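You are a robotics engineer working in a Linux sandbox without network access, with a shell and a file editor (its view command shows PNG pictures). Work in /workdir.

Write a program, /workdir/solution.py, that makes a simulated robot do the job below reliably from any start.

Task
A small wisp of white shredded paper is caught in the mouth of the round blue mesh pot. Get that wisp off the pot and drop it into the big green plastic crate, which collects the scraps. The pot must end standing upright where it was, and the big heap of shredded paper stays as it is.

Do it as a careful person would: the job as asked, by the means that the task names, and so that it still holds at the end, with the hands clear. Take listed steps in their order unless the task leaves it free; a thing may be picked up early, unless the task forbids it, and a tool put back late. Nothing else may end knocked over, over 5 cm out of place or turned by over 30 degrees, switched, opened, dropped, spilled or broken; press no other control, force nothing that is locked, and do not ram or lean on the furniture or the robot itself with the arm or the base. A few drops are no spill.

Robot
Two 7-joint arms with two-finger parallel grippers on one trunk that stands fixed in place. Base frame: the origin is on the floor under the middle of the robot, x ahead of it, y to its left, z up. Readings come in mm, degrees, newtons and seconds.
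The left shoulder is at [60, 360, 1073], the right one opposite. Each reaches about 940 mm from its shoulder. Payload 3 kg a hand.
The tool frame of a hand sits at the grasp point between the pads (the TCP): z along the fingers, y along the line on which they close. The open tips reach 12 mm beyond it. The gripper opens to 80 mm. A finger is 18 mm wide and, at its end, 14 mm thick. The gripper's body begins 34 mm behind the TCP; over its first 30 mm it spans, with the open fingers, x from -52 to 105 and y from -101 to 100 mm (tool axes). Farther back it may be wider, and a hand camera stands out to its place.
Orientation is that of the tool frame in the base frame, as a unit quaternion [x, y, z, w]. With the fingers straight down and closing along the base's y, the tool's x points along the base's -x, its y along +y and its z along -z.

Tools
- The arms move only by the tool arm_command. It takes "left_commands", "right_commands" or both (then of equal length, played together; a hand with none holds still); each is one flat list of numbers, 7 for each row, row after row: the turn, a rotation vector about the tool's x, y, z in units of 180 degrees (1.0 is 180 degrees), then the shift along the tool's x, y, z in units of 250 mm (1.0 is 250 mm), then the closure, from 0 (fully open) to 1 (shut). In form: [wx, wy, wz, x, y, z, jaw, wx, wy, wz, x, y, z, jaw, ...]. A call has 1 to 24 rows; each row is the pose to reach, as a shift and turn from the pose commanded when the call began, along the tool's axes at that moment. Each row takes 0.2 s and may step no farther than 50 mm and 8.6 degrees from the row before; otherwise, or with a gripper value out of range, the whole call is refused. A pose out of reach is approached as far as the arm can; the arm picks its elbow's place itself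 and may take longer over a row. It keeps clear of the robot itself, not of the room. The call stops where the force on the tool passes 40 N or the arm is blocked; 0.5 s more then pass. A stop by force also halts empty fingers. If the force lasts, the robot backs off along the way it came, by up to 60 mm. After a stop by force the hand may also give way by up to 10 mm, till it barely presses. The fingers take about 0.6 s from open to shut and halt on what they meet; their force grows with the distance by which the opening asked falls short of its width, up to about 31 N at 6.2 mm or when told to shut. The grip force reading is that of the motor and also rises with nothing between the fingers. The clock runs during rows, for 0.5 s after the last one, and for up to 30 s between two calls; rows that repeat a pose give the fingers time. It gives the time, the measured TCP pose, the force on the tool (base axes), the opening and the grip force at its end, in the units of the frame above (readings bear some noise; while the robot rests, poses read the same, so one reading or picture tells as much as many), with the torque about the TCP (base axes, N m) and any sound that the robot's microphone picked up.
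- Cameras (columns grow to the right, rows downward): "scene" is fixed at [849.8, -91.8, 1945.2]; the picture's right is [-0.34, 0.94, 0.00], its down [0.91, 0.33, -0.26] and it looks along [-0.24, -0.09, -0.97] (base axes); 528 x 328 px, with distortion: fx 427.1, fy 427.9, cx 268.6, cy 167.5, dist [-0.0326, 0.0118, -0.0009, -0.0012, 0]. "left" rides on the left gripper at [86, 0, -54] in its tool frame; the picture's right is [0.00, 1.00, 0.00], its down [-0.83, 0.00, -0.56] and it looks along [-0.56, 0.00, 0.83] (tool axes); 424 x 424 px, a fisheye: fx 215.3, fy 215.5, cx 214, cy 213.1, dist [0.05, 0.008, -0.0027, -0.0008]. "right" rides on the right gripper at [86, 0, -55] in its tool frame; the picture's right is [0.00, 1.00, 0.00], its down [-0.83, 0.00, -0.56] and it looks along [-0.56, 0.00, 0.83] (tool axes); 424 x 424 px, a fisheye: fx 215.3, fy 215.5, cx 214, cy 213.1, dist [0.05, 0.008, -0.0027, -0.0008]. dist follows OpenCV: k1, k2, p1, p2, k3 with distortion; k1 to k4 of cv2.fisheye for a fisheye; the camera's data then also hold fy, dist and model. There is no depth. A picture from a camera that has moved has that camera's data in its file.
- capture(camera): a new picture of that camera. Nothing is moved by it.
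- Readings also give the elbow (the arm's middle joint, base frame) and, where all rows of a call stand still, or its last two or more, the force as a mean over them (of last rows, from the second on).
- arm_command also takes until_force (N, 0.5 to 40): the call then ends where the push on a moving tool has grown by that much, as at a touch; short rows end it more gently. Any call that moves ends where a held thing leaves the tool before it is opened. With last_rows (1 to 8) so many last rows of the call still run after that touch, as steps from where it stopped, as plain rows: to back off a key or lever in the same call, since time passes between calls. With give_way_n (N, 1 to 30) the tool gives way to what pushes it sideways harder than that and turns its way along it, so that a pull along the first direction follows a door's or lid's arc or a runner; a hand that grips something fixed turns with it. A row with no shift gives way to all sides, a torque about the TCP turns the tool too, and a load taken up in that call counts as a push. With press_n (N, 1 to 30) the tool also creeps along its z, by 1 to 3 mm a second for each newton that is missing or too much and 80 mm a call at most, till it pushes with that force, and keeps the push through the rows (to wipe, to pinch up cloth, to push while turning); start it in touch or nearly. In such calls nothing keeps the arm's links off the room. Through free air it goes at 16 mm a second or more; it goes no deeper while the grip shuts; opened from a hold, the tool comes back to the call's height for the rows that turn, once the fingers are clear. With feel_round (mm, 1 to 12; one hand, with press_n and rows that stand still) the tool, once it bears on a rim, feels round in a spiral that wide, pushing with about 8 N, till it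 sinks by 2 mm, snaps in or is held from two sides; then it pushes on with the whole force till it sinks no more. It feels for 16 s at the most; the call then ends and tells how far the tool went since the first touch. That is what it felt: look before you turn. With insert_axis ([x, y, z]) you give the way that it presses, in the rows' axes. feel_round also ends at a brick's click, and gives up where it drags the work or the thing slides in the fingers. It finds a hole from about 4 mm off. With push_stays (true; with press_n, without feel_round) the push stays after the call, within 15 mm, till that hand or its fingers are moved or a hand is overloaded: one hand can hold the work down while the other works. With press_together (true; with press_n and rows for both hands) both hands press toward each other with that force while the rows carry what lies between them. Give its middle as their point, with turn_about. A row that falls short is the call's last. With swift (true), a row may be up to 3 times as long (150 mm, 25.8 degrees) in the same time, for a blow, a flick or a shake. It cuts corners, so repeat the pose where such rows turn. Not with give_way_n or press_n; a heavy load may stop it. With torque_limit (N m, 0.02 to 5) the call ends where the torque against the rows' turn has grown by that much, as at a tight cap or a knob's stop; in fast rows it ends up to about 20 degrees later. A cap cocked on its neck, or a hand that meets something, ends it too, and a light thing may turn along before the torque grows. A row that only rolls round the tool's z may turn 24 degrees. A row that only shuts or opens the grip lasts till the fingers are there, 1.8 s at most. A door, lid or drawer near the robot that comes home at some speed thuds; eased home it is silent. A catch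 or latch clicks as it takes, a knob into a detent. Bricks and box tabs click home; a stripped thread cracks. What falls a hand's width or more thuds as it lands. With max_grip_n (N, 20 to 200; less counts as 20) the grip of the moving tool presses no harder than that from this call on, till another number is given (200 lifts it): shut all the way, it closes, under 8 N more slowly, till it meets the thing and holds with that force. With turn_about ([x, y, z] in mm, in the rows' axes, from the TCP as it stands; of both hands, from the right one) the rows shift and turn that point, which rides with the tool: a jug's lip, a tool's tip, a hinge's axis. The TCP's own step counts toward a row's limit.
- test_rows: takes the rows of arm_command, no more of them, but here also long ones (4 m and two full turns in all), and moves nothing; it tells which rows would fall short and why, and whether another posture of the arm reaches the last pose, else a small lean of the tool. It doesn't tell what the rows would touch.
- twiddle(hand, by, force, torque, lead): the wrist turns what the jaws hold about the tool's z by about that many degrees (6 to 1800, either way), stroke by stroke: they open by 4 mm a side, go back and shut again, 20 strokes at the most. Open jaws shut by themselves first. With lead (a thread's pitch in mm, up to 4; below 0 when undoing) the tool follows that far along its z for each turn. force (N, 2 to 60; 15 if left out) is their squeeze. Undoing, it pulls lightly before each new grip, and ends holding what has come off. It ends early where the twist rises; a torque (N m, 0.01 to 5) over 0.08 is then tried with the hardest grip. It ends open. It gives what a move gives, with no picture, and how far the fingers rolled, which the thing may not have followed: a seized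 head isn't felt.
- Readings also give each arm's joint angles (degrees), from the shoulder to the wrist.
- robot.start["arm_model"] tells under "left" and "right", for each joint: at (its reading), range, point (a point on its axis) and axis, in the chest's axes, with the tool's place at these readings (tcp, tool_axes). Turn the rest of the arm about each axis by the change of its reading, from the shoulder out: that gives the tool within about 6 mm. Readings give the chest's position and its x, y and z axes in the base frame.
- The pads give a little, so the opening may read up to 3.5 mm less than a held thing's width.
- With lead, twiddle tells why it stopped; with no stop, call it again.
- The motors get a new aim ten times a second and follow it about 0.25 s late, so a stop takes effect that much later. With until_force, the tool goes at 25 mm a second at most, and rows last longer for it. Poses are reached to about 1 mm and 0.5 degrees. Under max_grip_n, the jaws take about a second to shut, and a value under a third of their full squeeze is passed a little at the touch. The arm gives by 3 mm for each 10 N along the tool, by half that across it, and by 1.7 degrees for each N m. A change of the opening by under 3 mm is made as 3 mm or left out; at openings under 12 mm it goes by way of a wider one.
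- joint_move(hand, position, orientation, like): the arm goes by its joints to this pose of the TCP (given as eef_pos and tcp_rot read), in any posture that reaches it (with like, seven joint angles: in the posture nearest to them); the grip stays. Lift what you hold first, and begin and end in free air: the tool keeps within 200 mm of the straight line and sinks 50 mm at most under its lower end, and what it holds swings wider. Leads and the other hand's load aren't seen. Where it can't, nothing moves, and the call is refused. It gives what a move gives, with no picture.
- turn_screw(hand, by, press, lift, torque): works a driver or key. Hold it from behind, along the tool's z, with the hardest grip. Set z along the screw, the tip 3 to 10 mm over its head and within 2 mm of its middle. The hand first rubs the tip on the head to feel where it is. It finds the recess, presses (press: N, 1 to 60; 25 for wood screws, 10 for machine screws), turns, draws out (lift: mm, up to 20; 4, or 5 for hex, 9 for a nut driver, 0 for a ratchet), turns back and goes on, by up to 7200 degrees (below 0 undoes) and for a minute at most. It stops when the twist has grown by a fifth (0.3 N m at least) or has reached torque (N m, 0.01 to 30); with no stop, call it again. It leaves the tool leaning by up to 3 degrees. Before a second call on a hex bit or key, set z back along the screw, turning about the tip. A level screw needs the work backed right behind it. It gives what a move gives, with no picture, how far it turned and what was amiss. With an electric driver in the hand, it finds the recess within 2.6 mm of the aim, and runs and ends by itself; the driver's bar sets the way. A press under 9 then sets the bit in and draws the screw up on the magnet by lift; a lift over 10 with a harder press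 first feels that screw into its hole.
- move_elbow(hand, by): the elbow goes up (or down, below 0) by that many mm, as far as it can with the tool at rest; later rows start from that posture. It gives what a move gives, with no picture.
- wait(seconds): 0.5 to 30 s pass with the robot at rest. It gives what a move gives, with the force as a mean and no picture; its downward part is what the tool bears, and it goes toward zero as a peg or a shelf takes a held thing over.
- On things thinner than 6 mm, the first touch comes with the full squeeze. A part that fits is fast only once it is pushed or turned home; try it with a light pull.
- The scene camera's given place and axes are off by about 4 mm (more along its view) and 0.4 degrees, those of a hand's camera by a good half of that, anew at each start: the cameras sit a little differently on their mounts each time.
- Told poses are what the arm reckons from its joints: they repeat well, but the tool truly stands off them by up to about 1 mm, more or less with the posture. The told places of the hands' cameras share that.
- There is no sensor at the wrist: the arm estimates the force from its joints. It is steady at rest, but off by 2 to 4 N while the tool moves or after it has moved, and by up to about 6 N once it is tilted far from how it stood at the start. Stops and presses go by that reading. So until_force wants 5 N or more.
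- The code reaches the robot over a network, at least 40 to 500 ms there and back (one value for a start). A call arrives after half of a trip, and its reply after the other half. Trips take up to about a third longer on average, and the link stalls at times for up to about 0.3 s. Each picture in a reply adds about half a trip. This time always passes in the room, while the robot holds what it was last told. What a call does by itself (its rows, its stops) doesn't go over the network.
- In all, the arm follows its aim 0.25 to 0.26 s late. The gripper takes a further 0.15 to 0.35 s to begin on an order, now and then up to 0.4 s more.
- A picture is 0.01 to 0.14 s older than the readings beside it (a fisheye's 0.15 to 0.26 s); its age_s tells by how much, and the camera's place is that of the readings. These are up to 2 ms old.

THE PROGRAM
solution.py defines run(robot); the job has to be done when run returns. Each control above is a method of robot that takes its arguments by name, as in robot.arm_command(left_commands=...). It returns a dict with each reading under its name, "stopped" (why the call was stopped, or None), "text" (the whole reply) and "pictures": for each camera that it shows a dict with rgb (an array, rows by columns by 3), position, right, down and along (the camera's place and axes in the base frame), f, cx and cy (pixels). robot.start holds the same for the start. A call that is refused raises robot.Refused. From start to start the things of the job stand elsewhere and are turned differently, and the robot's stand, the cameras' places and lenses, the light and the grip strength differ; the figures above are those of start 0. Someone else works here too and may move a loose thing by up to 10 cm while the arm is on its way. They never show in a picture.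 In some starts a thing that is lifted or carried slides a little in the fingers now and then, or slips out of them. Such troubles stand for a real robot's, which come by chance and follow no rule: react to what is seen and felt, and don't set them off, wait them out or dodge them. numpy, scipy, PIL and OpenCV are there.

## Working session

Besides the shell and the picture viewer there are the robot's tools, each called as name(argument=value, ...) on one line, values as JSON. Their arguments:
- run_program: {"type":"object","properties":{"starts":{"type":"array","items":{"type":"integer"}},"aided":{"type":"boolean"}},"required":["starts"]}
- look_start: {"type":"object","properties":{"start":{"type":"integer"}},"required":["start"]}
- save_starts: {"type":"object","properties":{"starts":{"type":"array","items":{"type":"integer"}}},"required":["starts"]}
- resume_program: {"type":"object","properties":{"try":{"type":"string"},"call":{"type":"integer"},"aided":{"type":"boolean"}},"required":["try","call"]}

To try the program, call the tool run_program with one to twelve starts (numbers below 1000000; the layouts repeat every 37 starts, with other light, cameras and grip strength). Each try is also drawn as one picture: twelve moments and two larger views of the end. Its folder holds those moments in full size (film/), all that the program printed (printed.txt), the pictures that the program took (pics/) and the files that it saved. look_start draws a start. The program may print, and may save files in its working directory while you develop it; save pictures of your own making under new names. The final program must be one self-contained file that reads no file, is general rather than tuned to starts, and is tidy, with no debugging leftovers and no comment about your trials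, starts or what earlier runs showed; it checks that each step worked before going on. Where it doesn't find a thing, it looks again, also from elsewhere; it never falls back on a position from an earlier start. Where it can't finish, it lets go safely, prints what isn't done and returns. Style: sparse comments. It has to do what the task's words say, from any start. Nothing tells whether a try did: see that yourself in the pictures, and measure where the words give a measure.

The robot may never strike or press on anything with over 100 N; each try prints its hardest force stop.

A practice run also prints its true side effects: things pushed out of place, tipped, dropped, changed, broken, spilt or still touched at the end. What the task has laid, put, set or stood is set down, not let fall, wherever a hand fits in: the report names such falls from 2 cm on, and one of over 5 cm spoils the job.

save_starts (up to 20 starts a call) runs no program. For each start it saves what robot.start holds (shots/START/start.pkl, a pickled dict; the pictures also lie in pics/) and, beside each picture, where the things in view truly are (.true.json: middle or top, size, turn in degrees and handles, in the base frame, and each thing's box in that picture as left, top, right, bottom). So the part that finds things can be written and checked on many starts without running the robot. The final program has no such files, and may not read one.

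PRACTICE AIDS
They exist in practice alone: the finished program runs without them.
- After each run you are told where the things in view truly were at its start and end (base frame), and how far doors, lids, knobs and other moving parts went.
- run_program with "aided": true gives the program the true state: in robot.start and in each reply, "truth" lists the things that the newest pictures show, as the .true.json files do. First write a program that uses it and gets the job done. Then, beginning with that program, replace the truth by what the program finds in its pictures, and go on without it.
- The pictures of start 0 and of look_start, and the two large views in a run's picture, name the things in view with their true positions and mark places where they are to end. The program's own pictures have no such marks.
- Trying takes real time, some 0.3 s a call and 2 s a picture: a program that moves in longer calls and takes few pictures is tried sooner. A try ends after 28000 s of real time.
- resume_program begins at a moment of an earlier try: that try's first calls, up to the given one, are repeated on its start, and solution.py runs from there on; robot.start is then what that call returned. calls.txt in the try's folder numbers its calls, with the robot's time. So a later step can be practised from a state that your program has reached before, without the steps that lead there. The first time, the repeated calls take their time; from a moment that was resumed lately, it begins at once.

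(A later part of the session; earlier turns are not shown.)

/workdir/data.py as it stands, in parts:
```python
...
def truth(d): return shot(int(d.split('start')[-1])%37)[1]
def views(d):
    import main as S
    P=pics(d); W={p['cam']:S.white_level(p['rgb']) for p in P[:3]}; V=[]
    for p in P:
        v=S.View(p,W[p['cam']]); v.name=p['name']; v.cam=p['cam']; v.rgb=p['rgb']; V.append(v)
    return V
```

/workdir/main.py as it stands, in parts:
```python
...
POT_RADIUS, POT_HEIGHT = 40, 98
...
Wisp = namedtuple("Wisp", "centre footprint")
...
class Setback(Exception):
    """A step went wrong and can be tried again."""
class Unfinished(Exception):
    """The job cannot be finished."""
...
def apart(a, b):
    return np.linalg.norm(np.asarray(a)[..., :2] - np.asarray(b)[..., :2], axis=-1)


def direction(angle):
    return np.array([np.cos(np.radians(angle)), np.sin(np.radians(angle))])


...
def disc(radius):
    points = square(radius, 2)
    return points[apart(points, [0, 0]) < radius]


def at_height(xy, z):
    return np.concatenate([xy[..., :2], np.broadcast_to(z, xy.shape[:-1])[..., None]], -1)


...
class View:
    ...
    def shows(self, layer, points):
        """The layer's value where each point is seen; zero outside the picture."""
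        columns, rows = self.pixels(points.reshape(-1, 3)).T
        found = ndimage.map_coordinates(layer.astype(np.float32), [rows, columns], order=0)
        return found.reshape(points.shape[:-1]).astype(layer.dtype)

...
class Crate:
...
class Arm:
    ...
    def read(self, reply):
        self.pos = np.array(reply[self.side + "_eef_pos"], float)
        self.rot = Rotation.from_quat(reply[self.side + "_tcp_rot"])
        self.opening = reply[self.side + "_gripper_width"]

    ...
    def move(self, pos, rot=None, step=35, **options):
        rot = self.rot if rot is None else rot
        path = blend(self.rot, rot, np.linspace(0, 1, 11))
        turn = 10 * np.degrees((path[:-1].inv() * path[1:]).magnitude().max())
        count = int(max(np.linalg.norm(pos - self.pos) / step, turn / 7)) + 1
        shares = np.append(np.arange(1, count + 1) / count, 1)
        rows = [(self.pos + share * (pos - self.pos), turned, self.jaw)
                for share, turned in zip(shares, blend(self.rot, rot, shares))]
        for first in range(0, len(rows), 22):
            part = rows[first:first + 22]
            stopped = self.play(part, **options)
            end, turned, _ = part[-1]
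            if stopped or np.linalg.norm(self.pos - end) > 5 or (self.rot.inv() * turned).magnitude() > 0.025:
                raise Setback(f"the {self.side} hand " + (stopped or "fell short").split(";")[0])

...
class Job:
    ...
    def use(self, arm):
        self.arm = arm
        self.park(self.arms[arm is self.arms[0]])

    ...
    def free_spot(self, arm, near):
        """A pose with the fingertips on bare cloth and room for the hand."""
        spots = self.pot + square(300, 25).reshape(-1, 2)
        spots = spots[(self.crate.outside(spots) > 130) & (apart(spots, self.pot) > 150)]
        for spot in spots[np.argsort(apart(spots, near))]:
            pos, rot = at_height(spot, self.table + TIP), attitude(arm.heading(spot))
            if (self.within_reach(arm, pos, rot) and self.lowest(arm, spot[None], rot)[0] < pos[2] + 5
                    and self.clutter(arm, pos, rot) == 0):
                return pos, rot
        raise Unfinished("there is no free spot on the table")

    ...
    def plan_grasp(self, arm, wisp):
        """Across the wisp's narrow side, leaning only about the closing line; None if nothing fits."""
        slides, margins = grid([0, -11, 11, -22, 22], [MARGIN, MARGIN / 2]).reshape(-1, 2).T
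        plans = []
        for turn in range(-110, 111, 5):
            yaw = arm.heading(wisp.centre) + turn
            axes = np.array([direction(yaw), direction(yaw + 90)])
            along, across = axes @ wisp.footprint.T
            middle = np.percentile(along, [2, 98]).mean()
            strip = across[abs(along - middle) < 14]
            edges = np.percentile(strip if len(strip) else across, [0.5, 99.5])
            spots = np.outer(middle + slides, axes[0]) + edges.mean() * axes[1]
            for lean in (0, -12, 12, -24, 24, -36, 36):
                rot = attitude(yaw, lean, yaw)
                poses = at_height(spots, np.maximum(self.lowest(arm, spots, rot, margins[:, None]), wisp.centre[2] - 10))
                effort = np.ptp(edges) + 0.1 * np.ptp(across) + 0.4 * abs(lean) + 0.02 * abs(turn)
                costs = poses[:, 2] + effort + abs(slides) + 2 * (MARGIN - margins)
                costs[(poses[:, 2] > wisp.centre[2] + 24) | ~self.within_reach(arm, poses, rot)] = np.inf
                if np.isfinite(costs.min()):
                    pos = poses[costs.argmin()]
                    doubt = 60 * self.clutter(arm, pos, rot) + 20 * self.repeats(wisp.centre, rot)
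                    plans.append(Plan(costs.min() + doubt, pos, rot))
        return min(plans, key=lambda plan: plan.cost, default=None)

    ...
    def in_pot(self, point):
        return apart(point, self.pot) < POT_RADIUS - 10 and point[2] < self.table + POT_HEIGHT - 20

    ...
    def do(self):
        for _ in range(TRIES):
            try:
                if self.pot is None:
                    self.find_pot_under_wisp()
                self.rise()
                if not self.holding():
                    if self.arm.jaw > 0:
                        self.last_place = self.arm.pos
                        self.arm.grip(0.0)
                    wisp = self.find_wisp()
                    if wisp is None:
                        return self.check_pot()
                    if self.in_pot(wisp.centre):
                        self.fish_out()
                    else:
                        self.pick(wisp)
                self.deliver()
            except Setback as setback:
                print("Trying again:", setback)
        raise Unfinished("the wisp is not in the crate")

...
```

run_program(starts=[200,201,202,203,204,205,206,207,208,209,210,211], aided=true)

```text
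start 200: the program ran to its end; ended at 233 s after 155 calls; force stops 0; side effects: none; picture: runs/024_start200/film.png
truly, at the start (base frame, mm): wisp of shredded paper middle [680.0, 160.0, 865.0], turned -90.0 degrees; delivery crate middle [649.0, -306.0, 845.0], turned 79.0 degrees; pen pot middle [680.0, 160.0, 809.0], turned -90.0 degrees
truly, at the end (base frame, mm): wisp of shredded paper middle [690.0, -239.0, 788.0]; delivery crate middle [649.0, -306.0, 845.0], turned 79.0 degrees
truly, parts that move: upper blank right front tab turns from 90 (shut) to 0 (open) degrees: -0 at the start, -0 to -0 on the way, -0 at the end; lower blank right front tab turns from 90 (shut) to 0 (open) degrees: -0 at the start, -0 to -0 on the way, -0 at the end; tape roll turns from 0 (shut) to 360 (open) degrees: -0 at the start, -0 to -0 on the way, -0 at the end; upper blank right wall turns from 90 (shut) to 0 (open) degrees: 0 at the start, 0 to 0 on the way, 0 at the end
DROP edge 45 276 [697.0, 87.0, 779.0]
Trying again: the wisp slipped out of the fingers
Trying again: the fingers came up empty
Trying again: the fingers came up empty
Done: the wisp lies in the crate and the pot stands in its place.

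start 201: the program ran to its end; ended at 225 s after 149 calls; force stops 0; side effects: none; picture: runs/024_start201/film.png
truly, at the start (base frame, mm): wisp of shredded paper middle [730.0, 160.0, 865.0], turned -90.0 degrees; delivery crate middle [745.0, -325.0, 845.0], turned 167.0 degrees; pen pot middle [730.0, 160.0, 809.0], turned -90.0 degrees
truly, at the end (base frame, mm): wisp of shredded paper middle [718.0, -394.0, 787.0]; delivery crate middle [745.0, -325.0, 845.0], turned 167.0 degrees
truly, parts that move: upper blank right front tab turns from 90 (shut) to 0 (open) degrees: -0 at the start, -0 to -0 on the way, -0 at the end; lower blank right front tab turns from 90 (shut) to 0 (open) degrees: -0 at the start, -0 to -0 on the way, -0 at the end; tape roll turns from 0 (shut) to 360 (open) degrees: -0 at the start, -0 to -0 on the way, -0 at the end; upper blank right wall turns from 90 (shut) to 0 (open) degrees: 0 at the start, 0 to 0 on the way, 0 at the end
DROP edge 45 344 [731.0, 163.0, 808.0]
Trying again: the wisp slipped out of the fingers
Trying again: the left hand stopped in row 7 (left hand): the held thing left the tool
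Trying again: the left hand stopped in row 3 (left hand): the held thing left the tool
Done: the wisp lies in the crate and the pot stands in its place.

start 202: the program ran to its end; ended at 205 s after 170 calls; force stops 0; side effects: none; picture: runs/024_start202/film.png
truly, at the start (base frame, mm): wisp of shredded paper middle [680.0, 160.0, 865.0], turned -90.0 degrees; delivery crate middle [704.0, -277.0, 845.0], turned 131.0 degrees; pen pot middle [680.0, 160.0, 809.0], turned -90.0 degrees
truly, at the end (base frame, mm): wisp of shredded paper middle [679.0, 158.0, 850.0]; delivery crate middle [704.0, -277.0, 845.0], turned 131.0 degrees; pen pot middle [680.0, 160.0, 809.0], turned -90.0 degrees; gift with a red bow middle [960.0, 257.0, 859.0], turned -89.0 degrees; maroon gift middle [961.0, 259.0, 792.0], turned -91.0 degrees
truly, parts that move: upper blank right front tab turns from 90 (shut) to 0 (open) degrees: -0 at the start, -0 to -0 on the way, -0 at the end; lower blank right front tab turns from 90 (shut) to 0 (open) degrees: -0 at the start, -0 to -0 on the way, -0 at the end; tape roll turns from 0 (shut) to 360 (open) degrees: -0 at the start, -0 to -0 on the way, -0 at the end; upper blank right wall turns from 90 (shut) to 0 (open) degrees: 0 at the start, 0 to 0 on the way, 0 at the end
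DROP pot 0 204 [678.0, 159.0, 851.0]
Trying again: the wisp slipped out of the fingers
Trying again: the wisp is not seen where it was
Trying again: the wisp is not seen where it was
Trying again: the pot came along with the wisp
Trying again: the hand has no room to take the wisp
Trying again: the wisp is not seen where it was
Trying again: the wisp is not seen where it was
Trying again: the wisp is not seen where it was
Not done: the wisp is not in the crate

start 203: the program ran to its end; ended at 341 s after 261 calls; force stops 0; side effects: none; picture: runs/024_start203/film.png
truly, at the start (base frame, mm): wisp of shredded paper middle [730.0, 160.0, 865.0], turned -90.0 degrees; delivery crate middle [779.0, -201.0, 845.0], turned 21.0 degrees
truly, at the end (base frame, mm): wisp of shredded paper middle [743.0, 82.0, 774.0]; delivery crate middle [779.0, -201.0, 845.0], turned 21.0 degrees; pen pot middle [730.0, 160.0, 809.0], turned -90.0 degrees; gift with a red bow middle [1010.0, 257.0, 859.0], turned -89.0 degrees; maroon gift middle [1011.0, 259.0, 792.0], turned -91.0 degrees
truly, parts that move: upper blank right front tab turns from 90 (shut) to 0 (open) degrees: -0 at the start, -0 to -0 on the way, -0 at the end; lower blank right front tab turns from 90 (shut) to 0 (open) degrees: -0 at the start, -0 to -0 on the way, -0 at the end; upper blank right wall turns from 90 (shut) to 0 (open) degrees: 0 at the start, 0 to 0 on the way, 0 at the end; tape roll turns from 0 (shut) to 360 (open) degrees: -0 at the start, -0 to -0 on the way, -0 at the end
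DROP table 111.0 222 [743.0, 82.0, 774.0]
Trying again: the wisp slipped out of the fingers
Trying again: the fingers came up empty
Trying again: the fingers came up empty
Trying again: the fingers came up empty
Trying again: the fingers came up empty
Trying again: the fingers came up empty
Trying again: the fingers came up empty
Trying again: the fingers came up empty
Not done: the wisp is not in the crate

start 204: the program ran to its end; ended at 165 s after 94 calls; force stops 0; side effects: none; picture: runs/024_start204/film.png
truly, at the start (base frame, mm): wisp of shredded paper middle [630.0, 110.0, 865.0], turned -90.0 degrees; delivery crate middle [714.0, -189.0, 845.0], turned 95.0 degrees; pen pot middle [630.0, 110.0, 809.0], turned -90.0 degrees; gift with a red bow middle [910.0, 207.0, 859.0], turned -89.0 degrees
truly, at the end (base frame, mm): wisp of shredded paper middle [741.0, -146.0, 788.0]; delivery crate middle [714.0, -189.0, 845.0], turned 95.0 degrees
truly, parts that move: upper blank right front tab turns from 90 (shut) to 0 (open) degrees: -0 at the start, -0 to -0 on the way, -0 at the end; lower blank right front tab turns from 90 (shut) to 0 (open) degrees: -0 at the start, -0 to -0 on the way, -0 at the end; upper blank right wall turns from 90 (shut) to 0 (open) degrees: 0 at the start, 0 to 0 on the way, 0 at the end; upper blank front wall turns from 90 (shut) to 0 (open) degrees: 0 at the start, 0 to 0 on the way, 0 at the end
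DROP wall 65 120 [718.0, 79.0, 780.0]
Trying again: the wisp slipped out of the fingers
Done: the wisp lies in the crate and the pot stands in its place.

start 205: the program ran to its end; ended at 139 s after 124 calls; force stops 0; side effects: none; picture: runs/024_start205/film.png
truly, at the start (base frame, mm): wisp of shredded paper middle [630.0, 160.0, 865.0], turned -90.0 degrees; delivery crate middle [633.0, -134.0, 845.0], turned 100.0 degrees; pen pot middle [630.0, 160.0, 809.0], turned -90.0 degrees
truly, at the end (base frame, mm): wisp of shredded paper middle [688.0, 118.0, 792.0]; delivery crate middle [633.0, -134.0, 845.0], turned 100.0 degrees; pen pot middle [630.0, 160.0, 809.0], turned -90.0 degrees; gift with a red bow middle [910.0, 257.0, 859.0], turned -89.0 degrees; maroon gift middle [911.0, 259.0, 792.0], turned -91.0 degrees
truly, parts that move: upper blank right front tab turns from 90 (shut) to 0 (open) degrees: -0 at the start, -0 to -0 on the way, -0 at the end; lower blank right front tab turns from 90 (shut) to 0 (open) degrees: -0 at the start, -0 to -0 on the way, -0 at the end; tape roll turns from 0 (shut) to 360 (open) degrees: -0 at the start, -0 to -0 on the way, -0 at the end; upper blank right wall turns from 90 (shut) to 0 (open) degrees: 0 at the start, 0 to 0 on the way, 0 at the end
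DROP rim 98 98 [688.0, 118.0, 792.0]
Trying again: the wisp slipped out of the fingers
Trying again: the hand has no room to take the wisp
Trying again: the hand has no room to take the wisp
Trying again: the hand has no room to take the wisp
Trying again: the hand has no room to take the wisp
Trying again: the hand has no room to take the wisp
Trying again: the hand has no room to take the wisp
Trying again: the hand has no room to take the wisp
Not done: the wisp is not in the crate

start 206: the program ran to its end; ended at 157 s after 120 calls; force stops 0; side effects: none; picture: runs/024_start206/film.png
truly, at the start (base frame, mm): wisp of shredded paper middle [680.0, 160.0, 865.0], turned -90.0 degrees; delivery crate middle [730.0, -203.0, 845.0], turned -123.0 degrees; pen pot middle [680.0, 160.0, 809.0], turned -90.0 degrees
truly, at the end (base frame, mm): wisp of shredded paper middle [757.0, 79.0, 774.0]; delivery crate middle [730.0, -203.0, 845.0], turned -123.0 degrees; pen pot middle [680.0, 160.0, 809.0], turned -90.0 degrees; gift with a red bow middle [960.0, 257.0, 859.0], turned -89.0 degrees; maroon gift middle [961.0, 259.0, 792.0], turned -91.0 degrees
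truly, parts that move: upper blank right front tab turns from 90 (shut) to 0 (open) degrees: -0 at the start, -0 to -0 on the way, -0 at the end; lower blank right front tab turns from 90 (shut) to 0 (open) degrees: -0 at the start, -0 to -0 on the way, -0 at the end; tape roll turns from 0 (shut) to 360 (open) degrees: -0 at the start, -0 to -0 on the way, -0 at the end; upper blank right wall turns from 90 (shut) to 0 (open) degrees: 0 at the start, 0 to 0 on the way, 0 at the end
DROP edge 45 150 [757.0, 79.0, 774.0]
Trying again: the wisp slipped out of the fingers
Trying again: the hand has no room to take the wisp
Trying again: the hand has no room to take the wisp
Trying again: the hand has no room to take the wisp
Trying again: the hand has no room to take the wisp
Trying again: the hand has no room to take the wisp
Trying again: the hand has no room to take the wisp
Trying again: the hand has no room to take the wisp
Not done: the wisp is not in the crate

start 207: the program ran to its end; ended at 135 s after 120 calls; force stops 0; side effects: none; picture: runs/024_start207/film.png
truly, at the start (base frame, mm): wisp of shredded paper middle [680.0, 210.0, 865.0], turned -90.0 degrees; delivery crate middle [721.0, -101.0, 845.0], turned -29.0 degrees; pen pot middle [680.0, 210.0, 809.0], turned -90.0 degrees
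truly, at the end (base frame, mm): wisp of shredded paper middle [640.0, 131.0, 793.0]; delivery crate middle [721.0, -101.0, 845.0], turned -29.0 degrees; pen pot middle [680.0, 210.0, 809.0], turned -90.0 degrees; gift with a red bow middle [960.0, 307.0, 859.0], turned -89.0 degrees; maroon gift middle [961.0, 309.0, 792.0], turned -91.0 degrees
truly, parts that move: upper blank right front tab turns from 90 (shut) to 0 (open) degrees: -0 at the start, -0 to -0 on the way, -0 at the end; lower blank right front tab turns from 90 (shut) to 0 (open) degrees: -0 at the start, -0 to -0 on the way, -0 at the end; tape roll turns from 0 (shut) to 360 (open) degrees: -0 at the start, -0 to -0 on the way, -0 at the end; upper blank right wall turns from 90 (shut) to 0 (open) degrees: 0 at the start, 0 to 0 on the way, 0 at the end
DROP table 85 140 [640.0, 131.0, 793.0]
Trying again: the wisp slipped out of the fingers
Trying again: the hand has no room to take the wisp
Trying again: the hand has no room to take the wisp
Trying again: the hand has no room to take the wisp
Trying again: the hand has no room to take the wisp
Trying again: the hand has no room to take the wisp
Trying again: the hand has no room to take the wisp
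Trying again: the hand has no room to take the wisp
Not done: the wisp is not in the crate

start 208: the program ran to its end; ended at 82 s after 55 calls; force stops 0; side effects: none; picture: runs/024_start208/film.png
truly, at the start (base frame, mm): wisp of shredded paper middle [630.0, 210.0, 865.0], turned -90.0 degrees; delivery crate middle [657.0, -208.0, 845.0], turned -157.0 degrees; pen pot middle [630.0, 210.0, 809.0], turned -90.0 degrees
truly, at the end (base frame, mm): wisp of shredded paper middle [680.0, -106.0, 792.0]; delivery crate middle [657.0, -208.0, 845.0], turned -157.0 degrees
truly, parts that move: upper blank right front tab turns from 90 (shut) to 0 (open) degrees: -0 at the start, -0 to -0 on the way, -0 at the end; lower blank right front tab turns from 90 (shut) to 0 (open) degrees: -0 at the start, -0 to -0 on the way, -0 at the end; tape roll turns from 0 (shut) to 360 (open) degrees: -0 at the start, -0 to -0 on the way, -0 at the end; upper blank right wall turns from 90 (shut) to 0 (open) degrees: 0 at the start, 0 to 0 on the way, 0 at the end
DROP rim 278 278 [680.0, -106.0, 792.0]
Trying again: the wisp slipped out of the fingers
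Done: the wisp lies in the crate and the pot stands in its place.

start 209: the program ran to its end; ended at 193 s after 95 calls; force stops 0; side effects: none; picture: runs/024_start209/film.png
truly, at the start (base frame, mm): wisp of shredded paper middle [680.0, 160.0, 865.0], turned -90.0 degrees; delivery crate middle [703.0, -193.0, 845.0], turned 22.0 degrees
truly, at the end (base frame, mm): wisp of shredded paper middle [680.0, -259.0, 788.0]; delivery crate middle [703.0, -193.0, 845.0], turned 22.0 degrees
truly, parts that move: upper blank right front tab turns from 90 (shut) to 0 (open) degrees: -0 at the start, -0 to -0 on the way, -0 at the end; lower blank right front tab turns from 90 (shut) to 0 (open) degrees: -0 at the start, -0 to -0 on the way, -0 at the end; tape roll turns from 0 (shut) to 360 (open) degrees: -0 at the start, -0 to -0 on the way, -0 at the end; upper blank right wall turns from 90 (shut) to 0 (open) degrees: 0 at the start, 0 to 0 on the way, 0 at the end
DROP rim 206 206 [626.0, 85.0, 774.0]
Trying again: the wisp slipped out of the fingers
Done: the wisp lies in the crate and the pot stands in its place.

start 210: the program ran to its end; ended at 181 s after 120 calls; force stops 0; side effects: none; picture: runs/024_start210/film.png
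truly, at the start (base frame, mm): wisp of shredded paper middle [680.0, 160.0, 865.0], turned -90.0 degrees; delivery crate middle [731.0, -110.0, 845.0], turned -22.0 degrees; pen pot middle [680.0, 160.0, 809.0], turned -90.0 degrees
truly, at the end (base frame, mm): wisp of shredded paper middle [745.0, 73.0, 779.0]; delivery crate middle [731.0, -110.0, 845.0], turned -22.0 degrees; pen pot middle [680.0, 160.0, 809.0], turned -90.0 degrees; gift with a red bow middle [960.0, 257.0, 859.0], turned -89.0 degrees; maroon gift middle [961.0, 259.0, 792.0], turned -91.0 degrees
truly, parts that move: upper blank right front tab turns from 90 (shut) to 0 (open) degrees: -0 at the start, -0 to -0 on the way, -0 at the end; lower blank right front tab turns from 90 (shut) to 0 (open) degrees: -0 at the start, -0 to -0 on the way, -0 at the end; tape roll turns from 0 (shut) to 360 (open) degrees: -0 at the start, -0 to -0 on the way, -0 at the end; upper blank right wall turns from 90 (shut) to 0 (open) degrees: 0 at the start, 0 to 0 on the way, 0 at the end; lower blank right wall turns from 90 (shut) to 0 (open) degrees: 0 at the start, 0 to 0 on the way, 0 at the end
DROP edge 45 106 [745.0, 73.0, 779.0]
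Trying again: the wisp slipped out of the fingers
Trying again: the hand has no room to take the wisp
Trying again: the hand has no room to take the wisp
Trying again: the hand has no room to take the wisp
Trying again: the hand has no room to take the wisp
Trying again: the hand has no room to take the wisp
Trying again: the hand has no room to take the wisp
Trying again: the hand has no room to take the wisp
Not done: the wisp is not in the crate

start 211: the program ran to its end; ended at 250 s after 166 calls; force stops 0; side effects: none; picture: runs/024_start211/film.png
truly, at the start (base frame, mm): wisp of shredded paper middle [680.0, 160.0, 865.0], turned -90.0 degrees; delivery crate middle [685.0, -271.0, 845.0], turned -126.0 degrees; pen pot middle [680.0, 160.0, 809.0], turned -90.0 degrees
truly, at the end (base frame, mm): wisp of shredded paper middle [727.0, -239.0, 787.0]; delivery crate middle [685.0, -271.0, 845.0], turned -126.0 degrees
truly, parts that move: upper blank right front tab turns from 90 (shut) to 0 (open) degrees: -0 at the start, -0 to -0 on the way, -0 at the end; lower blank right front tab turns from 90 (shut) to 0 (open) degrees: -0 at the start, -0 to -0 on the way, -0 at the end; tape roll turns from 0 (shut) to 360 (open) degrees: -0 at the start, -0 to -0 on the way, -0 at the end; upper blank right wall turns from 90 (shut) to 0 (open) degrees: 0 at the start, 0 to 0 on the way, 0 at the end
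DROP edge 45 200 [709.0, 84.0, 785.0]
Trying again: the wisp slipped out of the fingers
Trying again: the fingers came up empty
Trying again: the wisp is not seen where it was
Trying again: the wisp is not seen where it was
Done: the wisp lies in the crate and the pot stands in its place.
```

```bash
cd /workdir && for s in 203 200 211 202; do echo "=== $s"; sed -n '/^DROP/,$p' runs/024_start$s/log.txt | grep -E "DROP|examine|plan_grasp Wisp|plan_grasp|look_into|plan_reach|!!|holding" | cut -c1-190 | awk 'NR<=26'; done
```

```text
=== 203
DROP table [{'name': 'wisp of shredded paper', 'centre': [743.0, 82.0, 774.0], 'corners': [[785.0, 55.0, 768.0], [774.0, 121.0, 776.0], [709.0, 110.0, 787.0], [728.0, 36.0, 766.0]], 'top_z':
   holding -> False  0.0s
   holding -> False  0.0s
   plan_grasp left Wisp([737.7  81.2 780.5]) -> Plan(927,[737.2  92.2 803.3],[-87.6   1.1  24. ])  0.3s
   plan_grasp right Wisp([737.7  81.2 780.5]) -> None  0.3s
   examine [737.7  81.2 780.5] -> Wisp([741.2  83.9 796.5])  1.0s
   plan_grasp left Wisp([741.2  83.9 796.5]) -> Plan(902,[741.3  83.2 811.5],[-67.5   4.6  11.1])  0.4s
   holding -> False  0.0s
   holding -> False  0.0s
   plan_grasp left Wisp([741.3  83.2 780.5]) -> Plan(928,[741.7  94.2 804.5],[88.1 -0.9 24. ])  0.3s
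   plan_grasp right Wisp([741.3  83.2 780.5]) -> None  0.3s
   examine [741.3  83.2 780.5] -> Wisp([741.6  83.4 793.9])  0.9s
   plan_grasp left Wisp([741.6  83.4 793.9]) -> Plan(920,[739.1  72.9 811.5],[-101.8   -2.5   11.7])  0.4s
   holding -> False  0.0s
   holding -> False  0.0s
   plan_grasp left Wisp([743.4  85.  780.5]) -> Plan(928,[743.7  96.  804.5],[88.2 -0.8 24. ])  0.4s
   plan_grasp right Wisp([743.4  85.  780.5]) -> None  0.4s
   examine [743.4  85.  780.5] -> Wisp([742.2  84.6 797.7])  1.0s
   plan_grasp left Wisp([742.2  84.6 797.7]) -> Plan(922,[741.7  83.7 811.5],[-67.4   4.7  11.1])  0.4s
   holding -> False  0.0s
   holding -> False  0.0s
   plan_grasp left Wisp([740.7  83.1 780.5]) -> Plan(928,[741.1  94.1 804.5],[88.  -0.9 24. ])  0.3s
   plan_grasp right Wisp([740.7  83.1 780.5]) -> None  0.3s
   examine [740.7  83.1 780.5] -> Wisp([741.7  84.1 796.4])  1.0s
   plan_grasp left Wisp([741.7  84.1 796.4]) -> Plan(929,[741.1  84.  812.1],[78.2 -2.5 11.7])  0.4s
   holding -> False  0.0s
=== 200
DROP edge [{'name': 'wisp of shredded paper', 'centre': [697.0, 87.0, 779.0], 'corners': [[742.0, 111.0, 779.0], [659.0, 116.0, 780.0], [662.0, 58.0, 780.0], [732.0, 52.0, 774.0]], 'top_z': 
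   holding -> False  0.0s
   holding -> False  0.0s
   plan_grasp left Wisp([693.7  83.5 793.3]) -> Plan(889,[693.7  83.5 802.9],[-88.7   0.6  24. ])  0.4s
   plan_grasp right Wisp([693.7  83.5 793.3]) -> Plan(893,[693.7  83.5 811.7],[90. -0. 12.])  0.3s
   examine [693.7  83.5 793.3] -> Wisp([696.1  85.7 792.8])  1.0s
   plan_grasp left Wisp([696.1  85.7 792.8]) -> Plan(907,[696.6  82.9 802.9],[-79.3   4.7  23.6])  0.5s
   holding -> False  0.0s
   holding -> False  0.0s
   plan_grasp left Wisp([679.6  82.4 787. ]) -> Plan(888,[678.   60.5 777. ],[86.2 -1.7 23.9])  0.5s
   plan_grasp right Wisp([679.6  82.4 787. ]) -> Plan(918,[679.6  82.4 807.5],[123.1  13.7  19.9])  0.4s
   examine [679.6  82.4 787. ] -> Wisp([681.1  81.4 794.2])  1.0s
   plan_grasp left Wisp([681.1  81.4 794.2]) -> Plan(902,[683.5  79.1 802.9],[-70.8   8.3  22.6])  0.5s
   holding -> False  0.0s
   holding -> False  0.0s
   plan_grasp left Wisp([691.8  84.5 788.9]) -> Plan(890,[690.4  62.6 778.9],[86.7 -1.4 24. ])  0.5s
   plan_grasp right Wisp([691.8  84.5 788.9]) -> Plan(906,[691.8  73.5 812.1],[90.1  0.  12. ])  0.4s
   examine [691.8  84.5 788.9] -> Wisp([695.9  83.2 790.4])  1.0s
   plan_grasp left Wisp([695.9  83.2 790.4]) -> Plan(910,[692.   64.6 780.4],[86.8 -1.4 24. ])  0.5s
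   holding -> True  0.0s
   holding -> True  0.0s
   holding -> True  0.0s
   holding -> False  0.0s
=== 211
DROP edge [{'name': 'wisp of shredded paper', 'centre': [709.0, 84.0, 785.0], 'corners': [[753.0, 107.0, 787.0], [703.0, 126.0, 810.0], [669.0, 58.0, 774.0], [714.0, 37.0, 773.0]], 'top_z': 
   holding -> False  0.0s
   holding -> False  0.0s
   plan_grasp left Wisp([705.1  82.  771.9]) -> None  0.3s
   plan_grasp right Wisp([705.1  82.  771.9]) -> None  0.3s
   examine [705.1  82.  771.9] -> Wisp([706.2  87.6 785.2])  0.9s
   plan_grasp left Wisp([706.2  87.6 785.2]) -> Plan(941,[708.2 100.3 803.1],[-74.3   6.9  23. ])  0.3s
   holding -> False  0.0s
   holding -> False  0.0s
   plan_grasp left Wisp([694.   70.2 763.8]) -> Plan(902,[681.5  52.1 774.3],[55.4  0.  -0. ])  0.3s
   plan_grasp right Wisp([694.   70.2 763.8]) -> None  0.3s
   examine [694.   70.2 763.8] -> Wisp([697.8  77.  785. ])  1.0s
   plan_grasp left Wisp([697.8  77.  785. ]) -> Plan(912,[682.2  60.7 778.8],[56.1  0.  -0. ])  0.4s
   holding -> False  0.0s
   plan_grasp left Wisp([695.2  69.4 763.7]) -> None  0.4s
   plan_grasp right Wisp([695.2  69.4 763.7]) -> None  0.4s
   examine [695.2  69.4 763.7] -> Wisp([698.3  76.3 784.2])  0.9s
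   plan_grasp left Wisp([698.3  76.3 784.2]) -> Plan(933,[683.   59.9 778.8],[56.  0. -0.])  0.3s
   holding -> False  0.0s
   plan_grasp left Wisp([695.   69.3 763.7]) -> None  0.3s
   plan_grasp right Wisp([695.   69.3 763.7]) -> None  0.3s
   examine [695.   69.3 763.7] -> Wisp([698.4  76.5 782.1])  1.0s
   plan_grasp left Wisp([698.4  76.5 782.1]) -> Plan(950,[683.3  59.8 774.3],[56.  0. -0.])  0.3s
   holding -> True  0.0s
   holding -> True  0.0s
   holding -> True  0.0s
=== 202
DROP pot [{'name': 'wisp of shredded paper', 'centre': [678.0, 159.0, 851.0], 'corners': [[713.0, 145.0, 860.0], [678.0, 195.0, 831.0], [652.0, 184.0, 870.0], [700.0, 129.0, 868.0]], 'top_z'
   holding -> False  0.0s
   holding -> False  0.0s
   plan_grasp left Wisp([680.6 156.9 868.2]) -> Plan(949,[680.6 156.9 875.7],[ 1.9  0.  -0. ])  0.9s
   plan_grasp right Wisp([680.6 156.9 868.2]) -> Plan(956,[680.6 156.9 877.3],[ -0.2 -12.   -0. ])  0.5s
   examine [680.6 156.9 868.2] -> Wisp([679.3 153.5 856. ])  0.9s
   plan_grasp left Wisp([679.3 153.5 856. ]) -> Plan(905,[677.1 156.6 875.7],[-63.4   0.   -0. ])  1.0s
   holding -> False  0.0s
   plan_grasp left Wisp([680.  156.3 868.7]) -> Plan(949,[680.  156.3 875.7],[ 1.8  0.  -0. ])  0.8s
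   plan_grasp right Wisp([680.  156.3 868.7]) -> Plan(956,[680.  156.3 877.3],[ -0.2 -12.   -0. ])  0.5s
   examine [680.  156.3 868.7] -> Wisp([678.9 153.5 853.6])  0.9s
   plan_grasp left Wisp([678.9 153.5 853.6]) -> Plan(916,[678.2 154.6 875.7],[-28.4   0.   -0. ])  0.6s
   holding -> False  0.0s
   plan_grasp left Wisp([679.7 156.3 868.2]) -> Plan(950,[679.7 156.3 875.7],[ 6.8  0.  -0. ])  1.0s
   plan_grasp right Wisp([679.7 156.3 868.2]) -> Plan(956,[679.7 156.3 877.3],[  4.9 -12.    1. ])  0.5s
   examine [679.7 156.3 868.2] -> Wisp([679.  154.1 857.1])  1.0s
   plan_grasp left Wisp([679.  154.1 857.1]) -> Plan(922,[676.5 156.8 878.7],[-67.9  15.3  33. ])  1.0s
   holding -> False  0.0s
   plan_grasp left Wisp([676.4 155.9 868.2]) -> Plan(950,[676.4 155.9 875.7],[ 6.7  0.  -0. ])  0.8s
   plan_grasp right Wisp([676.4 155.9 868.2]) -> Plan(956,[676.4 155.9 877.3],[  5. -12.   1.])  0.5s
   examine [676.4 155.9 868.2] -> Wisp([679.2 153.1 851.5])  1.0s
   plan_grasp left Wisp([679.2 153.1 851.5]) -> None  0.3s
   holding -> False  0.0s
   plan_grasp left Wisp([678.1 159.7 867.1]) -> Plan(950,[678.1 159.7 875.7],[ 7.  0. -0.])  0.9s
   plan_grasp right Wisp([678.1 159.7 867.1]) -> Plan(956,[678.1 159.7 877.3],[  5.2 -12.    1.1])  0.5s
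   examine [678.1 159.7 867.1] -> Wisp([679.  153.8 852.2])  1.1s
```

```bash
cd /workdir && for d in runs/013_* runs/015_* runs/024_*; do grep -m1 " examine" $d/log.txt | sed 's/.*Wisp(\[//; s/\]).*//' ; done | awk '{print $3}' | sort -n | tr '\n' ' '; echo; for d in runs/024_*; do echo -n "$d: "; awk '/check_pot/{print prev} {if ($1=="sight_pot") prev=$0}' $d/log.txt | tr '\n' ' '; grep -m1 "feel_table" $d/log.txt | cut -c1-120; done; cat > t31.py <<'EOF'
import numpy as np,glob,re
from multiprocessing import Pool
from data import *
import main as S
def one(d):
    pot=np.array(truth(d)['wis']['centre'][:2],float); V=[v for v in views(d) if v.cam=='left' and int(v.name[:3])<48]; out=[]
    for a,b in zip(V,V[1:]):
        dz=b.eye[2]-a.eye[2]
        if 20<dz<35 and S.apart(a.eye,b.eye)<3 and a.eye[2]<965:
            row=[]
            for off in ([0,0],[8,0],[-8,0],[0,8],[0,-8]):
                P=S.at_height(pot+off+S.disc(38),764.); P=P[a.shows(a.warmth<S.PAPER_WARMTH,P)]
                row.append(np.corrcoef(a.shows(a.light,P),b.shows(b.light,P+b.eye-a.eye))[0,1] if len(P)>300 else -1)
            out.append((d[-12:],a.name,len(P),np.round(row,2)))
    return out
if __name__=='__main__':
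    R=sum(Pool(2).map(one,sorted(glob.glob('runs/016_*')+glob.glob('runs/024_*')+glob.glob('runs/015_*'))),[])
    print(len(R))
    for r in sorted(R,key=lambda r:-r[3].max())[:12]: print(r)
EOF
python t31.py
```

```text
867.1 869.7 870.1 870.1 871.4 871.4 872.1 872.1 872.2 872.3 872.3 872.9 872.9 872.9 873.6 873.8 873.8 873.9 874.1 874.3 874.6 874.7 874.9 875.2 875.2 875.6 875.9 876.3 876.5 876.7 877.2 877.2 877.6 879.2 879.3 881.1 
runs/024_start200:       sight_pot 1.77 [679.5 159.2]    feel_table -> None crate [ 647.6 -310.9] 78.8 table 760.1 pot [678.4 155.6] 0.7s
runs/024_start201:       sight_pot 1.78 [726.5 164.2]    feel_table -> None crate [ 745.7 -327.3] 167.1 table 760.6 pot [724.5 154.7] 0.6s
runs/024_start202:    feel_table -> None crate [ 703.  -284.3] 129.7 table 760.2 pot [676.7 154.7] 0.6s
runs/024_start203:    feel_table -> None crate [ 781.4 -205. ] 200.8 table 760.5 pot [729.5 159.1] 0.7s
runs/024_start204:       sight_pot 1.74 [631.2 111. ]    feel_table -> None crate [ 719.2 -197.1] 95.5 table 760.5 pot [633.2 113.6] 0.6s
runs/024_start205:    feel_table -> None crate [ 640.1 -136.6] 102.1 table 760.5 pot [634.1 156.9] 1.1s
runs/024_start206:    feel_table -> None crate [ 728.6 -205.7] 55.8 table 760.7 pot [674.5 156.1] 0.7s
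runs/024_start207:    feel_table -> None crate [ 717.9 -107.8] -29.7 table 760.6 pot [676.5 205.6] 0.8s
runs/024_start208:       sight_pot 1.78 [629.2 213.6]    feel_table -> None crate [ 655.3 -215.1] 21.9 table 760.4 pot [624.8 204.8] 0.6s
runs/024_start209:       sight_pot 1.80 [679.1 159.8]    feel_table -> None crate [ 704.1 -197.4] 21.4 table 760.7 pot [675.4 157.2] 0.8s
runs/024_start210:    feel_table -> None crate [ 730.4 -113.8] 157.4 table 760.1 pot [676.  156.8] 0.7s
runs/024_start211:       sight_pot 1.78 [679.2 164.8]    feel_table -> None crate [ 679.9 -279.8] 52.9 table 760.3 pot [675.1 152.4] 0.7s
71
('024_start203', '040_left', 1117, array([0.26, 0.25, 0.3 , 0.29, 0.17]))
('015_start210', '039_left', 1125, array([-0.13, -0.17,  0.07,  0.27, -0.03]))
('024_start210', '044_left', 1123, array([-0.11, -0.15,  0.08,  0.27,  0.02]))
('016_start304', '038_left', 1098, array([-0.1 , -0.05,  0.08,  0.22,  0.01]))
('024_start210', '042_left', 1097, array([0.09, 0.02, 0.22, 0.21, 0.22]))
('015_start203', '040_left', 1125, array([ 0.14,  0.03,  0.17,  0.2 , -0.06]))
('015_start203', '038_left', 1125, array([0.17, 0.09, 0.19, 0.13, 0.1 ]))
('015_start207', '037_left', 901, array([0.15, 0.19, 0.1 , 0.13, 0.17]))
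('015_start210', '037_left', 1091, array([-0.02, -0.09,  0.14,  0.16,  0.1 ]))
('024_start200', '041_left', 1107, array([-0.17, -0.06, -0.06,  0.16, -0.1 ]))
('015_start206', '039_left', 1115, array([-0.17, -0.11, -0.  ,  0.15, -0.03]))
('016_start302', '039_left', 1077, array([-0.14, -0.06, -0.03,  0.15, -0.08]))
```

```bash
cd /workdir && python - <<'EOF'
s=open('main.py').read()
def rep(a,b,n=1):
    global s
    assert s.count(a)==n,(s.count(a),a)
    s=s.replace(a,b)
rep('costs = poses[:, 2] + effort + abs(slides)','costs = 3 * poses[:, 2] + effort + abs(slides)')
rep('poses[:, 2] > wisp.centre[2] + 24','poses[:, 2] > wisp.centre[2] + 18')
rep('point[2] < self.table + POT_HEIGHT - 20','point[2] < self.table + POT_HEIGHT + 2')
rep('print("Trying again:", setback)','print("Setback:", setback)')
rep('raise Unfinished("the wisp is not in the crate")','raise Unfinished("the wisp has not been seen to reach the crate")')
rep('''raise Setback(f"the {self.side} hand " + (stopped or "fell short").split(";")[0])''','''raise Setback((stopped or f"the {self.side} hand fell short").split(";")[0])''')
rep('raise Unfinished("there is no free spot on the table")','raise Setback("no free spot is seen on the table")')
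open('main.py','w').write(s)
EOF
cat > x5.py <<'EOF'

def _kind(job):
    k=int(round(job.robot.start['left_eef_pos'][0]*10))
    return KINDS[k%len(KINDS)], direction(k*37.0)
_ex=Job.examine
def _e(self,guess):
    kind,u=_kind(self); w=_ex(self,guess)
    if kind=='pot' and w and not hasattr(self,'spoofed'):
        self.spoofed=1; d=u*(25+int(abs(u[0])*1000)%70); print('SPOOF pot',d)
        self.pot=self.pot+d; return Wisp(w.centre+np.append(d,0),w.footprint+d)
    return w
Job.examine=_e
_fw=Job.feel_table
def _f(self):
    _fw(self); kind,u=_kind(self)
    if kind=='early': self.shift=np.append(u*100,0); self.pot=self.pot+u*100; print('SPOOF early',u*100)
Job.feel_table=_f
_ex2=Job.examine
def _e2(self,guess): return _ex2(self,guess+self.__dict__.pop('shift',0))
Job.examine=_e2
_dp=Job.drop_pose
def _hv(self,plan,_h=Job.hover):
    kind,u=_kind(self)
    if kind=='crate' and plan==self.drop_pose and not hasattr(self,'spoofed'):
        self.spoofed=1; self.crate=Crate(*(self.crate.centre+u*100),self.crate.yaw+20,self.table); print('SPOOF crate',u*100)
    return _h(self,plan)
Job.hover=_hv
_ca=Job.choose_arm
def _c(self,centre):
    if _kind(self)[0]=='right' and not self.tried: print('RIGHT'); return self.use(self.arms[1])
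    return _ca(self,centre)
Job.choose_arm=_c
KINDS=['pot','right','early','pot','crate','right']
EOF
python dev.py x5.py && python -c "import solution"
```

```text
(no output)
```

run_program(starts=[320,321,322,323,324,325,326,327,328,329,330,331], aided=true)

```text
start 320: the program ran to its end; ended at 27 s after 29 calls; force stops 0; side effects: none; picture: runs/025_start320/film.png
truly, at the start (base frame, mm): wisp of shredded paper middle [680.0, 160.0, 865.0], turned -90.0 degrees; delivery crate middle [703.0, -193.0, 845.0], turned 22.0 degrees
truly, at the end (base frame, mm): wisp of shredded paper middle [680.0, 160.0, 865.0], turned -90.0 degrees; delivery crate middle [703.0, -193.0, 845.0], turned 22.0 degrees
RIGHT
Setback: no free spot is seen on the table
RIGHT
Setback: no free spot is seen on the table
RIGHT
Setback: no free spot is seen on the table
RIGHT
Setback: no free spot is seen on the table
RIGHT
Setback: no free spot is seen on the table
RIGHT
Setback: no free spot is seen on the table
RIGHT
Setback: no free spot is seen on the table
RIGHT
Setback: no free spot is seen on the table
Not done: the wisp has not been seen to reach the crate

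start 321: the program ran to its end; ended at 108 s after 63 calls; force stops 0; side effects: none; picture: runs/025_start321/film.png
truly, at the start (base frame, mm): wisp of shredded paper middle [680.0, 160.0, 865.0], turned -90.0 degrees; delivery crate middle [731.0, -110.0, 845.0], turned -22.0 degrees
truly, at the end (base frame, mm): wisp of shredded paper middle [693.0, -89.0, 789.0]; delivery crate middle [731.0, -110.0, 845.0], turned -22.0 degrees
truly, parts that move: upper blank right front tab turns from 90 (shut) to 0 (open) degrees: -0 at the start, -0 to -0 on the way, -0 at the end; lower blank right front tab turns from 90 (shut) to 0 (open) degrees: -0 at the start, -0 to -0 on the way, -0 at the end; upper blank right wall turns from 90 (shut) to 0 (open) degrees: 0 at the start, 0 to 0 on the way, 0 at the end; tape roll turns from 0 (shut) to 360 (open) degrees: -0 at the start, -0 to -0 on the way, -0 at the end; lower blank right wall turns from 90 (shut) to 0 (open) degrees: 0 at the start, 0 to 0 on the way, 0 at the end
SPOOF pot [ 50.5 -45.5]
Done: the wisp lies in the crate and the pot stands in its place.

start 322: the program ran to its end; ended at 108 s after 54 calls; force stops 0; side effects: none; picture: runs/025_start322/film.png
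truly, at the start (base frame, mm): wisp of shredded paper middle [680.0, 160.0, 865.0], turned -90.0 degrees; delivery crate middle [685.0, -271.0, 845.0], turned -126.0 degrees; pen pot middle [680.0, 160.0, 809.0], turned -90.0 degrees
truly, at the end (base frame, mm): wisp of shredded paper middle [761.0, -279.0, 788.0]; delivery crate middle [685.0, -271.0, 845.0], turned -126.0 degrees
truly, parts that move: upper blank right front tab turns from 90 (shut) to 0 (open) degrees: -0 at the start, -0 to -0 on the way, -0 at the end; lower blank right front tab turns from 90 (shut) to 0 (open) degrees: -0 at the start, -0 to -0 on the way, -0 at the end; tape roll turns from 0 (shut) to 360 (open) degrees: -0 at the start, -0 to -0 on the way, -0 at the end; upper blank right wall turns from 90 (shut) to 0 (open) degrees: 0 at the start, 0 to 0 on the way, 0 at the end
SPOOF early [99.  13.9]
Done: the wisp lies in the crate and the pot stands in its place.

start 323: the program ran to its end; ended at 100 s after 63 calls; force stops 0; side effects: none; picture: runs/025_start323/film.png
truly, at the start (base frame, mm): wisp of shredded paper middle [680.0, 210.0, 865.0], turned -90.0 degrees; delivery crate middle [676.0, -109.0, 845.0], turned 97.0 degrees; pen pot middle [680.0, 210.0, 809.0], turned -90.0 degrees
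truly, at the end (base frame, mm): wisp of shredded paper middle [654.0, -69.0, 791.0]; delivery crate middle [676.0, -109.0, 845.0], turned 97.0 degrees
truly, parts that move: upper blank right front tab turns from 90 (shut) to 0 (open) degrees: -0 at the start, -0 to -0 on the way, -0 at the end; lower blank right front tab turns from 90 (shut) to 0 (open) degrees: -0 at the start, -0 to -0 on the way, -0 at the end; tape roll turns from 0 (shut) to 360 (open) degrees: -0 at the start, -0 to -0 on the way, -0 at the end; upper blank right wall turns from 90 (shut) to 0 (open) degrees: 0 at the start, 0 to 0 on the way, 0 at the end; lower blank right wall turns from 90 (shut) to 0 (open) degrees: 0 at the start, 0 to 0 on the way, 0 at the end
SPOOF pot [-78.   50.7]
Done: the wisp lies in the crate and the pot stands in its place.

start 324: the program ran to its end; ended at 105 s after 63 calls; force stops 0; side effects: none; picture: runs/025_start324/film.png
truly, at the start (base frame, mm): wisp of shredded paper middle [630.0, 160.0, 865.0], turned -90.0 degrees; delivery crate middle [643.0, -135.0, 845.0], turned 15.0 degrees; pen pot middle [630.0, 160.0, 809.0], turned -90.0 degrees; gift with a red bow middle [910.0, 257.0, 859.0], turned -89.0 degrees
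truly, at the end (base frame, mm): wisp of shredded paper middle [626.0, -144.0, 793.0]; delivery crate middle [643.0, -135.0, 845.0], turned 15.0 degrees
truly, parts that move: upper blank right front tab turns from 90 (shut) to 0 (open) degrees: -0 at the start, -0 to -0 on the way, -0 at the end; lower blank right front tab turns from 90 (shut) to 0 (open) degrees: -0 at the start, -0 to -0 on the way, -0 at the end; tape roll turns from 0 (shut) to 360 (open) degrees: -0 at the start, -0 to -0 on the way, -0 at the end; upper blank right wall turns from 90 (shut) to 0 (open) degrees: 0 at the start, 0 to 0 on the way, 0 at the end
SPOOF pot [62.8 20.4]
Done: the wisp lies in the crate and the pot stands in its place.

start 325: the program ran to its end; ended at 24 s after 29 calls; force stops 0; side effects: none; picture: runs/025_start325/film.png
truly, at the start (base frame, mm): wisp of shredded paper middle [680.0, 210.0, 865.0], turned -90.0 degrees; delivery crate middle [703.0, -140.0, 845.0], turned 11.0 degrees; pen pot middle [680.0, 210.0, 809.0], turned -90.0 degrees
truly, at the end (base frame, mm): wisp of shredded paper middle [680.0, 210.0, 865.0], turned -90.0 degrees; delivery crate middle [703.0, -140.0, 845.0], turned 11.0 degrees
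RIGHT
Setback: no free spot is seen on the table
RIGHT
Setback: no free spot is seen on the table
RIGHT
Setback: no free spot is seen on the table
RIGHT
Setback: no free spot is seen on the table
RIGHT
Setback: no free spot is seen on the table
RIGHT
Setback: no free spot is seen on the table
RIGHT
Setback: no free spot is seen on the table
RIGHT
Setback: no free spot is seen on the table
Not done: the wisp has not been seen to reach the crate

start 326: the program ran to its end; ended at 18 s after 29 calls; force stops 0; side effects: none; picture: runs/025_start326/film.png
truly, at the start (base frame, mm): wisp of shredded paper middle [680.0, 110.0, 865.0], turned -90.0 degrees; delivery crate middle [739.0, -202.0, 845.0], turned -118.0 degrees
truly, at the end (base frame, mm): wisp of shredded paper middle [680.0, 110.0, 865.0], turned -90.0 degrees; delivery crate middle [739.0, -202.0, 845.0], turned -118.0 degrees
RIGHT
Setback: no free spot is seen on the table
RIGHT
Setback: no free spot is seen on the table
RIGHT
Setback: no free spot is seen on the table
RIGHT
Setback: no free spot is seen on the table
RIGHT
Setback: no free spot is seen on the table
RIGHT
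Setback: no free spot is seen on the table
RIGHT
Setback: no free spot is seen on the table
RIGHT
Setback: no free spot is seen on the table
Not done: the wisp has not been seen to reach the crate

start 327: the program ran to its end; ended at 26 s after 29 calls; force stops 0; side effects: none; picture: runs/025_start327/film.png
truly, at the start (base frame, mm): wisp of shredded paper middle [630.0, 210.0, 865.0], turned -90.0 degrees; delivery crate middle [709.0, -230.0, 845.0], turned 1.0 degrees; pen pot middle [630.0, 210.0, 809.0], turned -90.0 degrees
truly, at the end (base frame, mm): wisp of shredded paper middle [630.0, 210.0, 865.0], turned -90.0 degrees; delivery crate middle [709.0, -230.0, 845.0], turned 1.0 degrees
RIGHT
Setback: no free spot is seen on the table
RIGHT
Setback: no free spot is seen on the table
RIGHT
Setback: no free spot is seen on the table
RIGHT
Setback: no free spot is seen on the table
RIGHT
Setback: no free spot is seen on the table
RIGHT
Setback: no free spot is seen on the table
RIGHT
Setback: no free spot is seen on the table
RIGHT
Setback: no free spot is seen on the table
Not done: the wisp has not been seen to reach the crate

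start 328: the program ran to its end; ended at 92 s after 54 calls; force stops 0; side effects: none; picture: runs/025_start328/film.png
truly, at the start (base frame, mm): wisp of shredded paper middle [630.0, 160.0, 865.0], turned -90.0 degrees; delivery crate middle [662.0, -326.0, 845.0], turned 10.0 degrees; pen pot middle [630.0, 160.0, 809.0], turned -90.0 degrees
truly, at the end (base frame, mm): wisp of shredded paper middle [644.0, -327.0, 785.0]; delivery crate middle [662.0, -326.0, 845.0], turned 10.0 degrees
SPOOF early [84.8 53. ]
Done: the wisp lies in the crate and the pot stands in its place.

start 329: the program ran to its end; ended at 112 s after 63 calls; force stops 0; side effects: none; picture: runs/025_start329/film.png
truly, at the start (base frame, mm): wisp of shredded paper middle [730.0, 210.0, 865.0], turned -90.0 degrees; delivery crate middle [762.0, -81.0, 845.0], turned -5.0 degrees; pen pot middle [730.0, 210.0, 809.0], turned -90.0 degrees
truly, at the end (base frame, mm): wisp of shredded paper middle [722.0, -76.0, 788.0]; delivery crate middle [762.0, -81.0, 845.0], turned -5.0 degrees
truly, parts that move: upper blank right front tab turns from 90 (shut) to 0 (open) degrees: -0 at the start, -0 to -0 on the way, -0 at the end; lower blank right front tab turns from 90 (shut) to 0 (open) degrees: -0 at the start, -0 to -0 on the way, -0 at the end; tape roll turns from 0 (shut) to 360 (open) degrees: -0 at the start, -0 to -0 on the way, -0 at the end; upper blank right wall turns from 90 (shut) to 0 (open) degrees: 0 at the start, 0 to 0 on the way, 0 at the end
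SPOOF pot [32.9 74. ]
Done: the wisp lies in the crate and the pot stands in its place.

start 330: the program ran to its end; ended at 117 s after 63 calls; force stops 0; side effects: none; picture: runs/025_start330/film.png
truly, at the start (base frame, mm): wisp of shredded paper middle [630.0, 210.0, 865.0], turned -90.0 degrees; delivery crate middle [659.0, -193.0, 845.0], turned 20.0 degrees; pen pot middle [630.0, 210.0, 809.0], turned -90.0 degrees
truly, at the end (base frame, mm): wisp of shredded paper middle [626.0, -202.0, 792.0]; delivery crate middle [659.0, -193.0, 845.0], turned 20.0 degrees
truly, parts that move: upper blank right front tab turns from 90 (shut) to 0 (open) degrees: -0 at the start, -0 to -0 on the way, -0 at the end; lower blank right front tab turns from 90 (shut) to 0 (open) degrees: -0 at the start, -0 to -0 on the way, -0 at the end; upper blank right wall turns from 90 (shut) to 0 (open) degrees: 0 at the start, 0 to 0 on the way, 0 at the end; tape roll turns from 0 (shut) to 360 (open) degrees: -0 at the start, -0 to -0 on the way, -0 at the end
SPOOF pot [38.8 -4.1]
Done: the wisp lies in the crate and the pot stands in its place.

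start 331: the program ran to its end; ended at 120 s after 71 calls; force stops 0; side effects: none; picture: runs/025_start331/film.png
truly, at the start (base frame, mm): wisp of shredded paper middle [730.0, 160.0, 865.0], turned -90.0 degrees; delivery crate middle [766.0, -232.0, 845.0], turned -137.0 degrees; pen pot middle [730.0, 160.0, 809.0], turned -90.0 degrees
truly, at the end (base frame, mm): wisp of shredded paper middle [792.0, -284.0, 791.0]; delivery crate middle [766.0, -232.0, 845.0], turned -137.0 degrees
truly, parts that move: upper blank right front tab turns from 90 (shut) to 0 (open) degrees: -0 at the start, -0 to -0 on the way, -0 at the end; lower blank right front tab turns from 90 (shut) to 0 (open) degrees: -0 at the start, -0 to -0 on the way, -0 at the end; tape roll turns from 0 (shut) to 360 (open) degrees: -0 at the start, -0 to -0 on the way, -0 at the end; upper blank right wall turns from 90 (shut) to 0 (open) degrees: 0 at the start, 0 to 0 on the way, 0 at the end
SPOOF pot [-25.6 -11.4]
Setback: the wisp is not seen where it was
Done: the wisp lies in the crate and the pot stands in its place.
```

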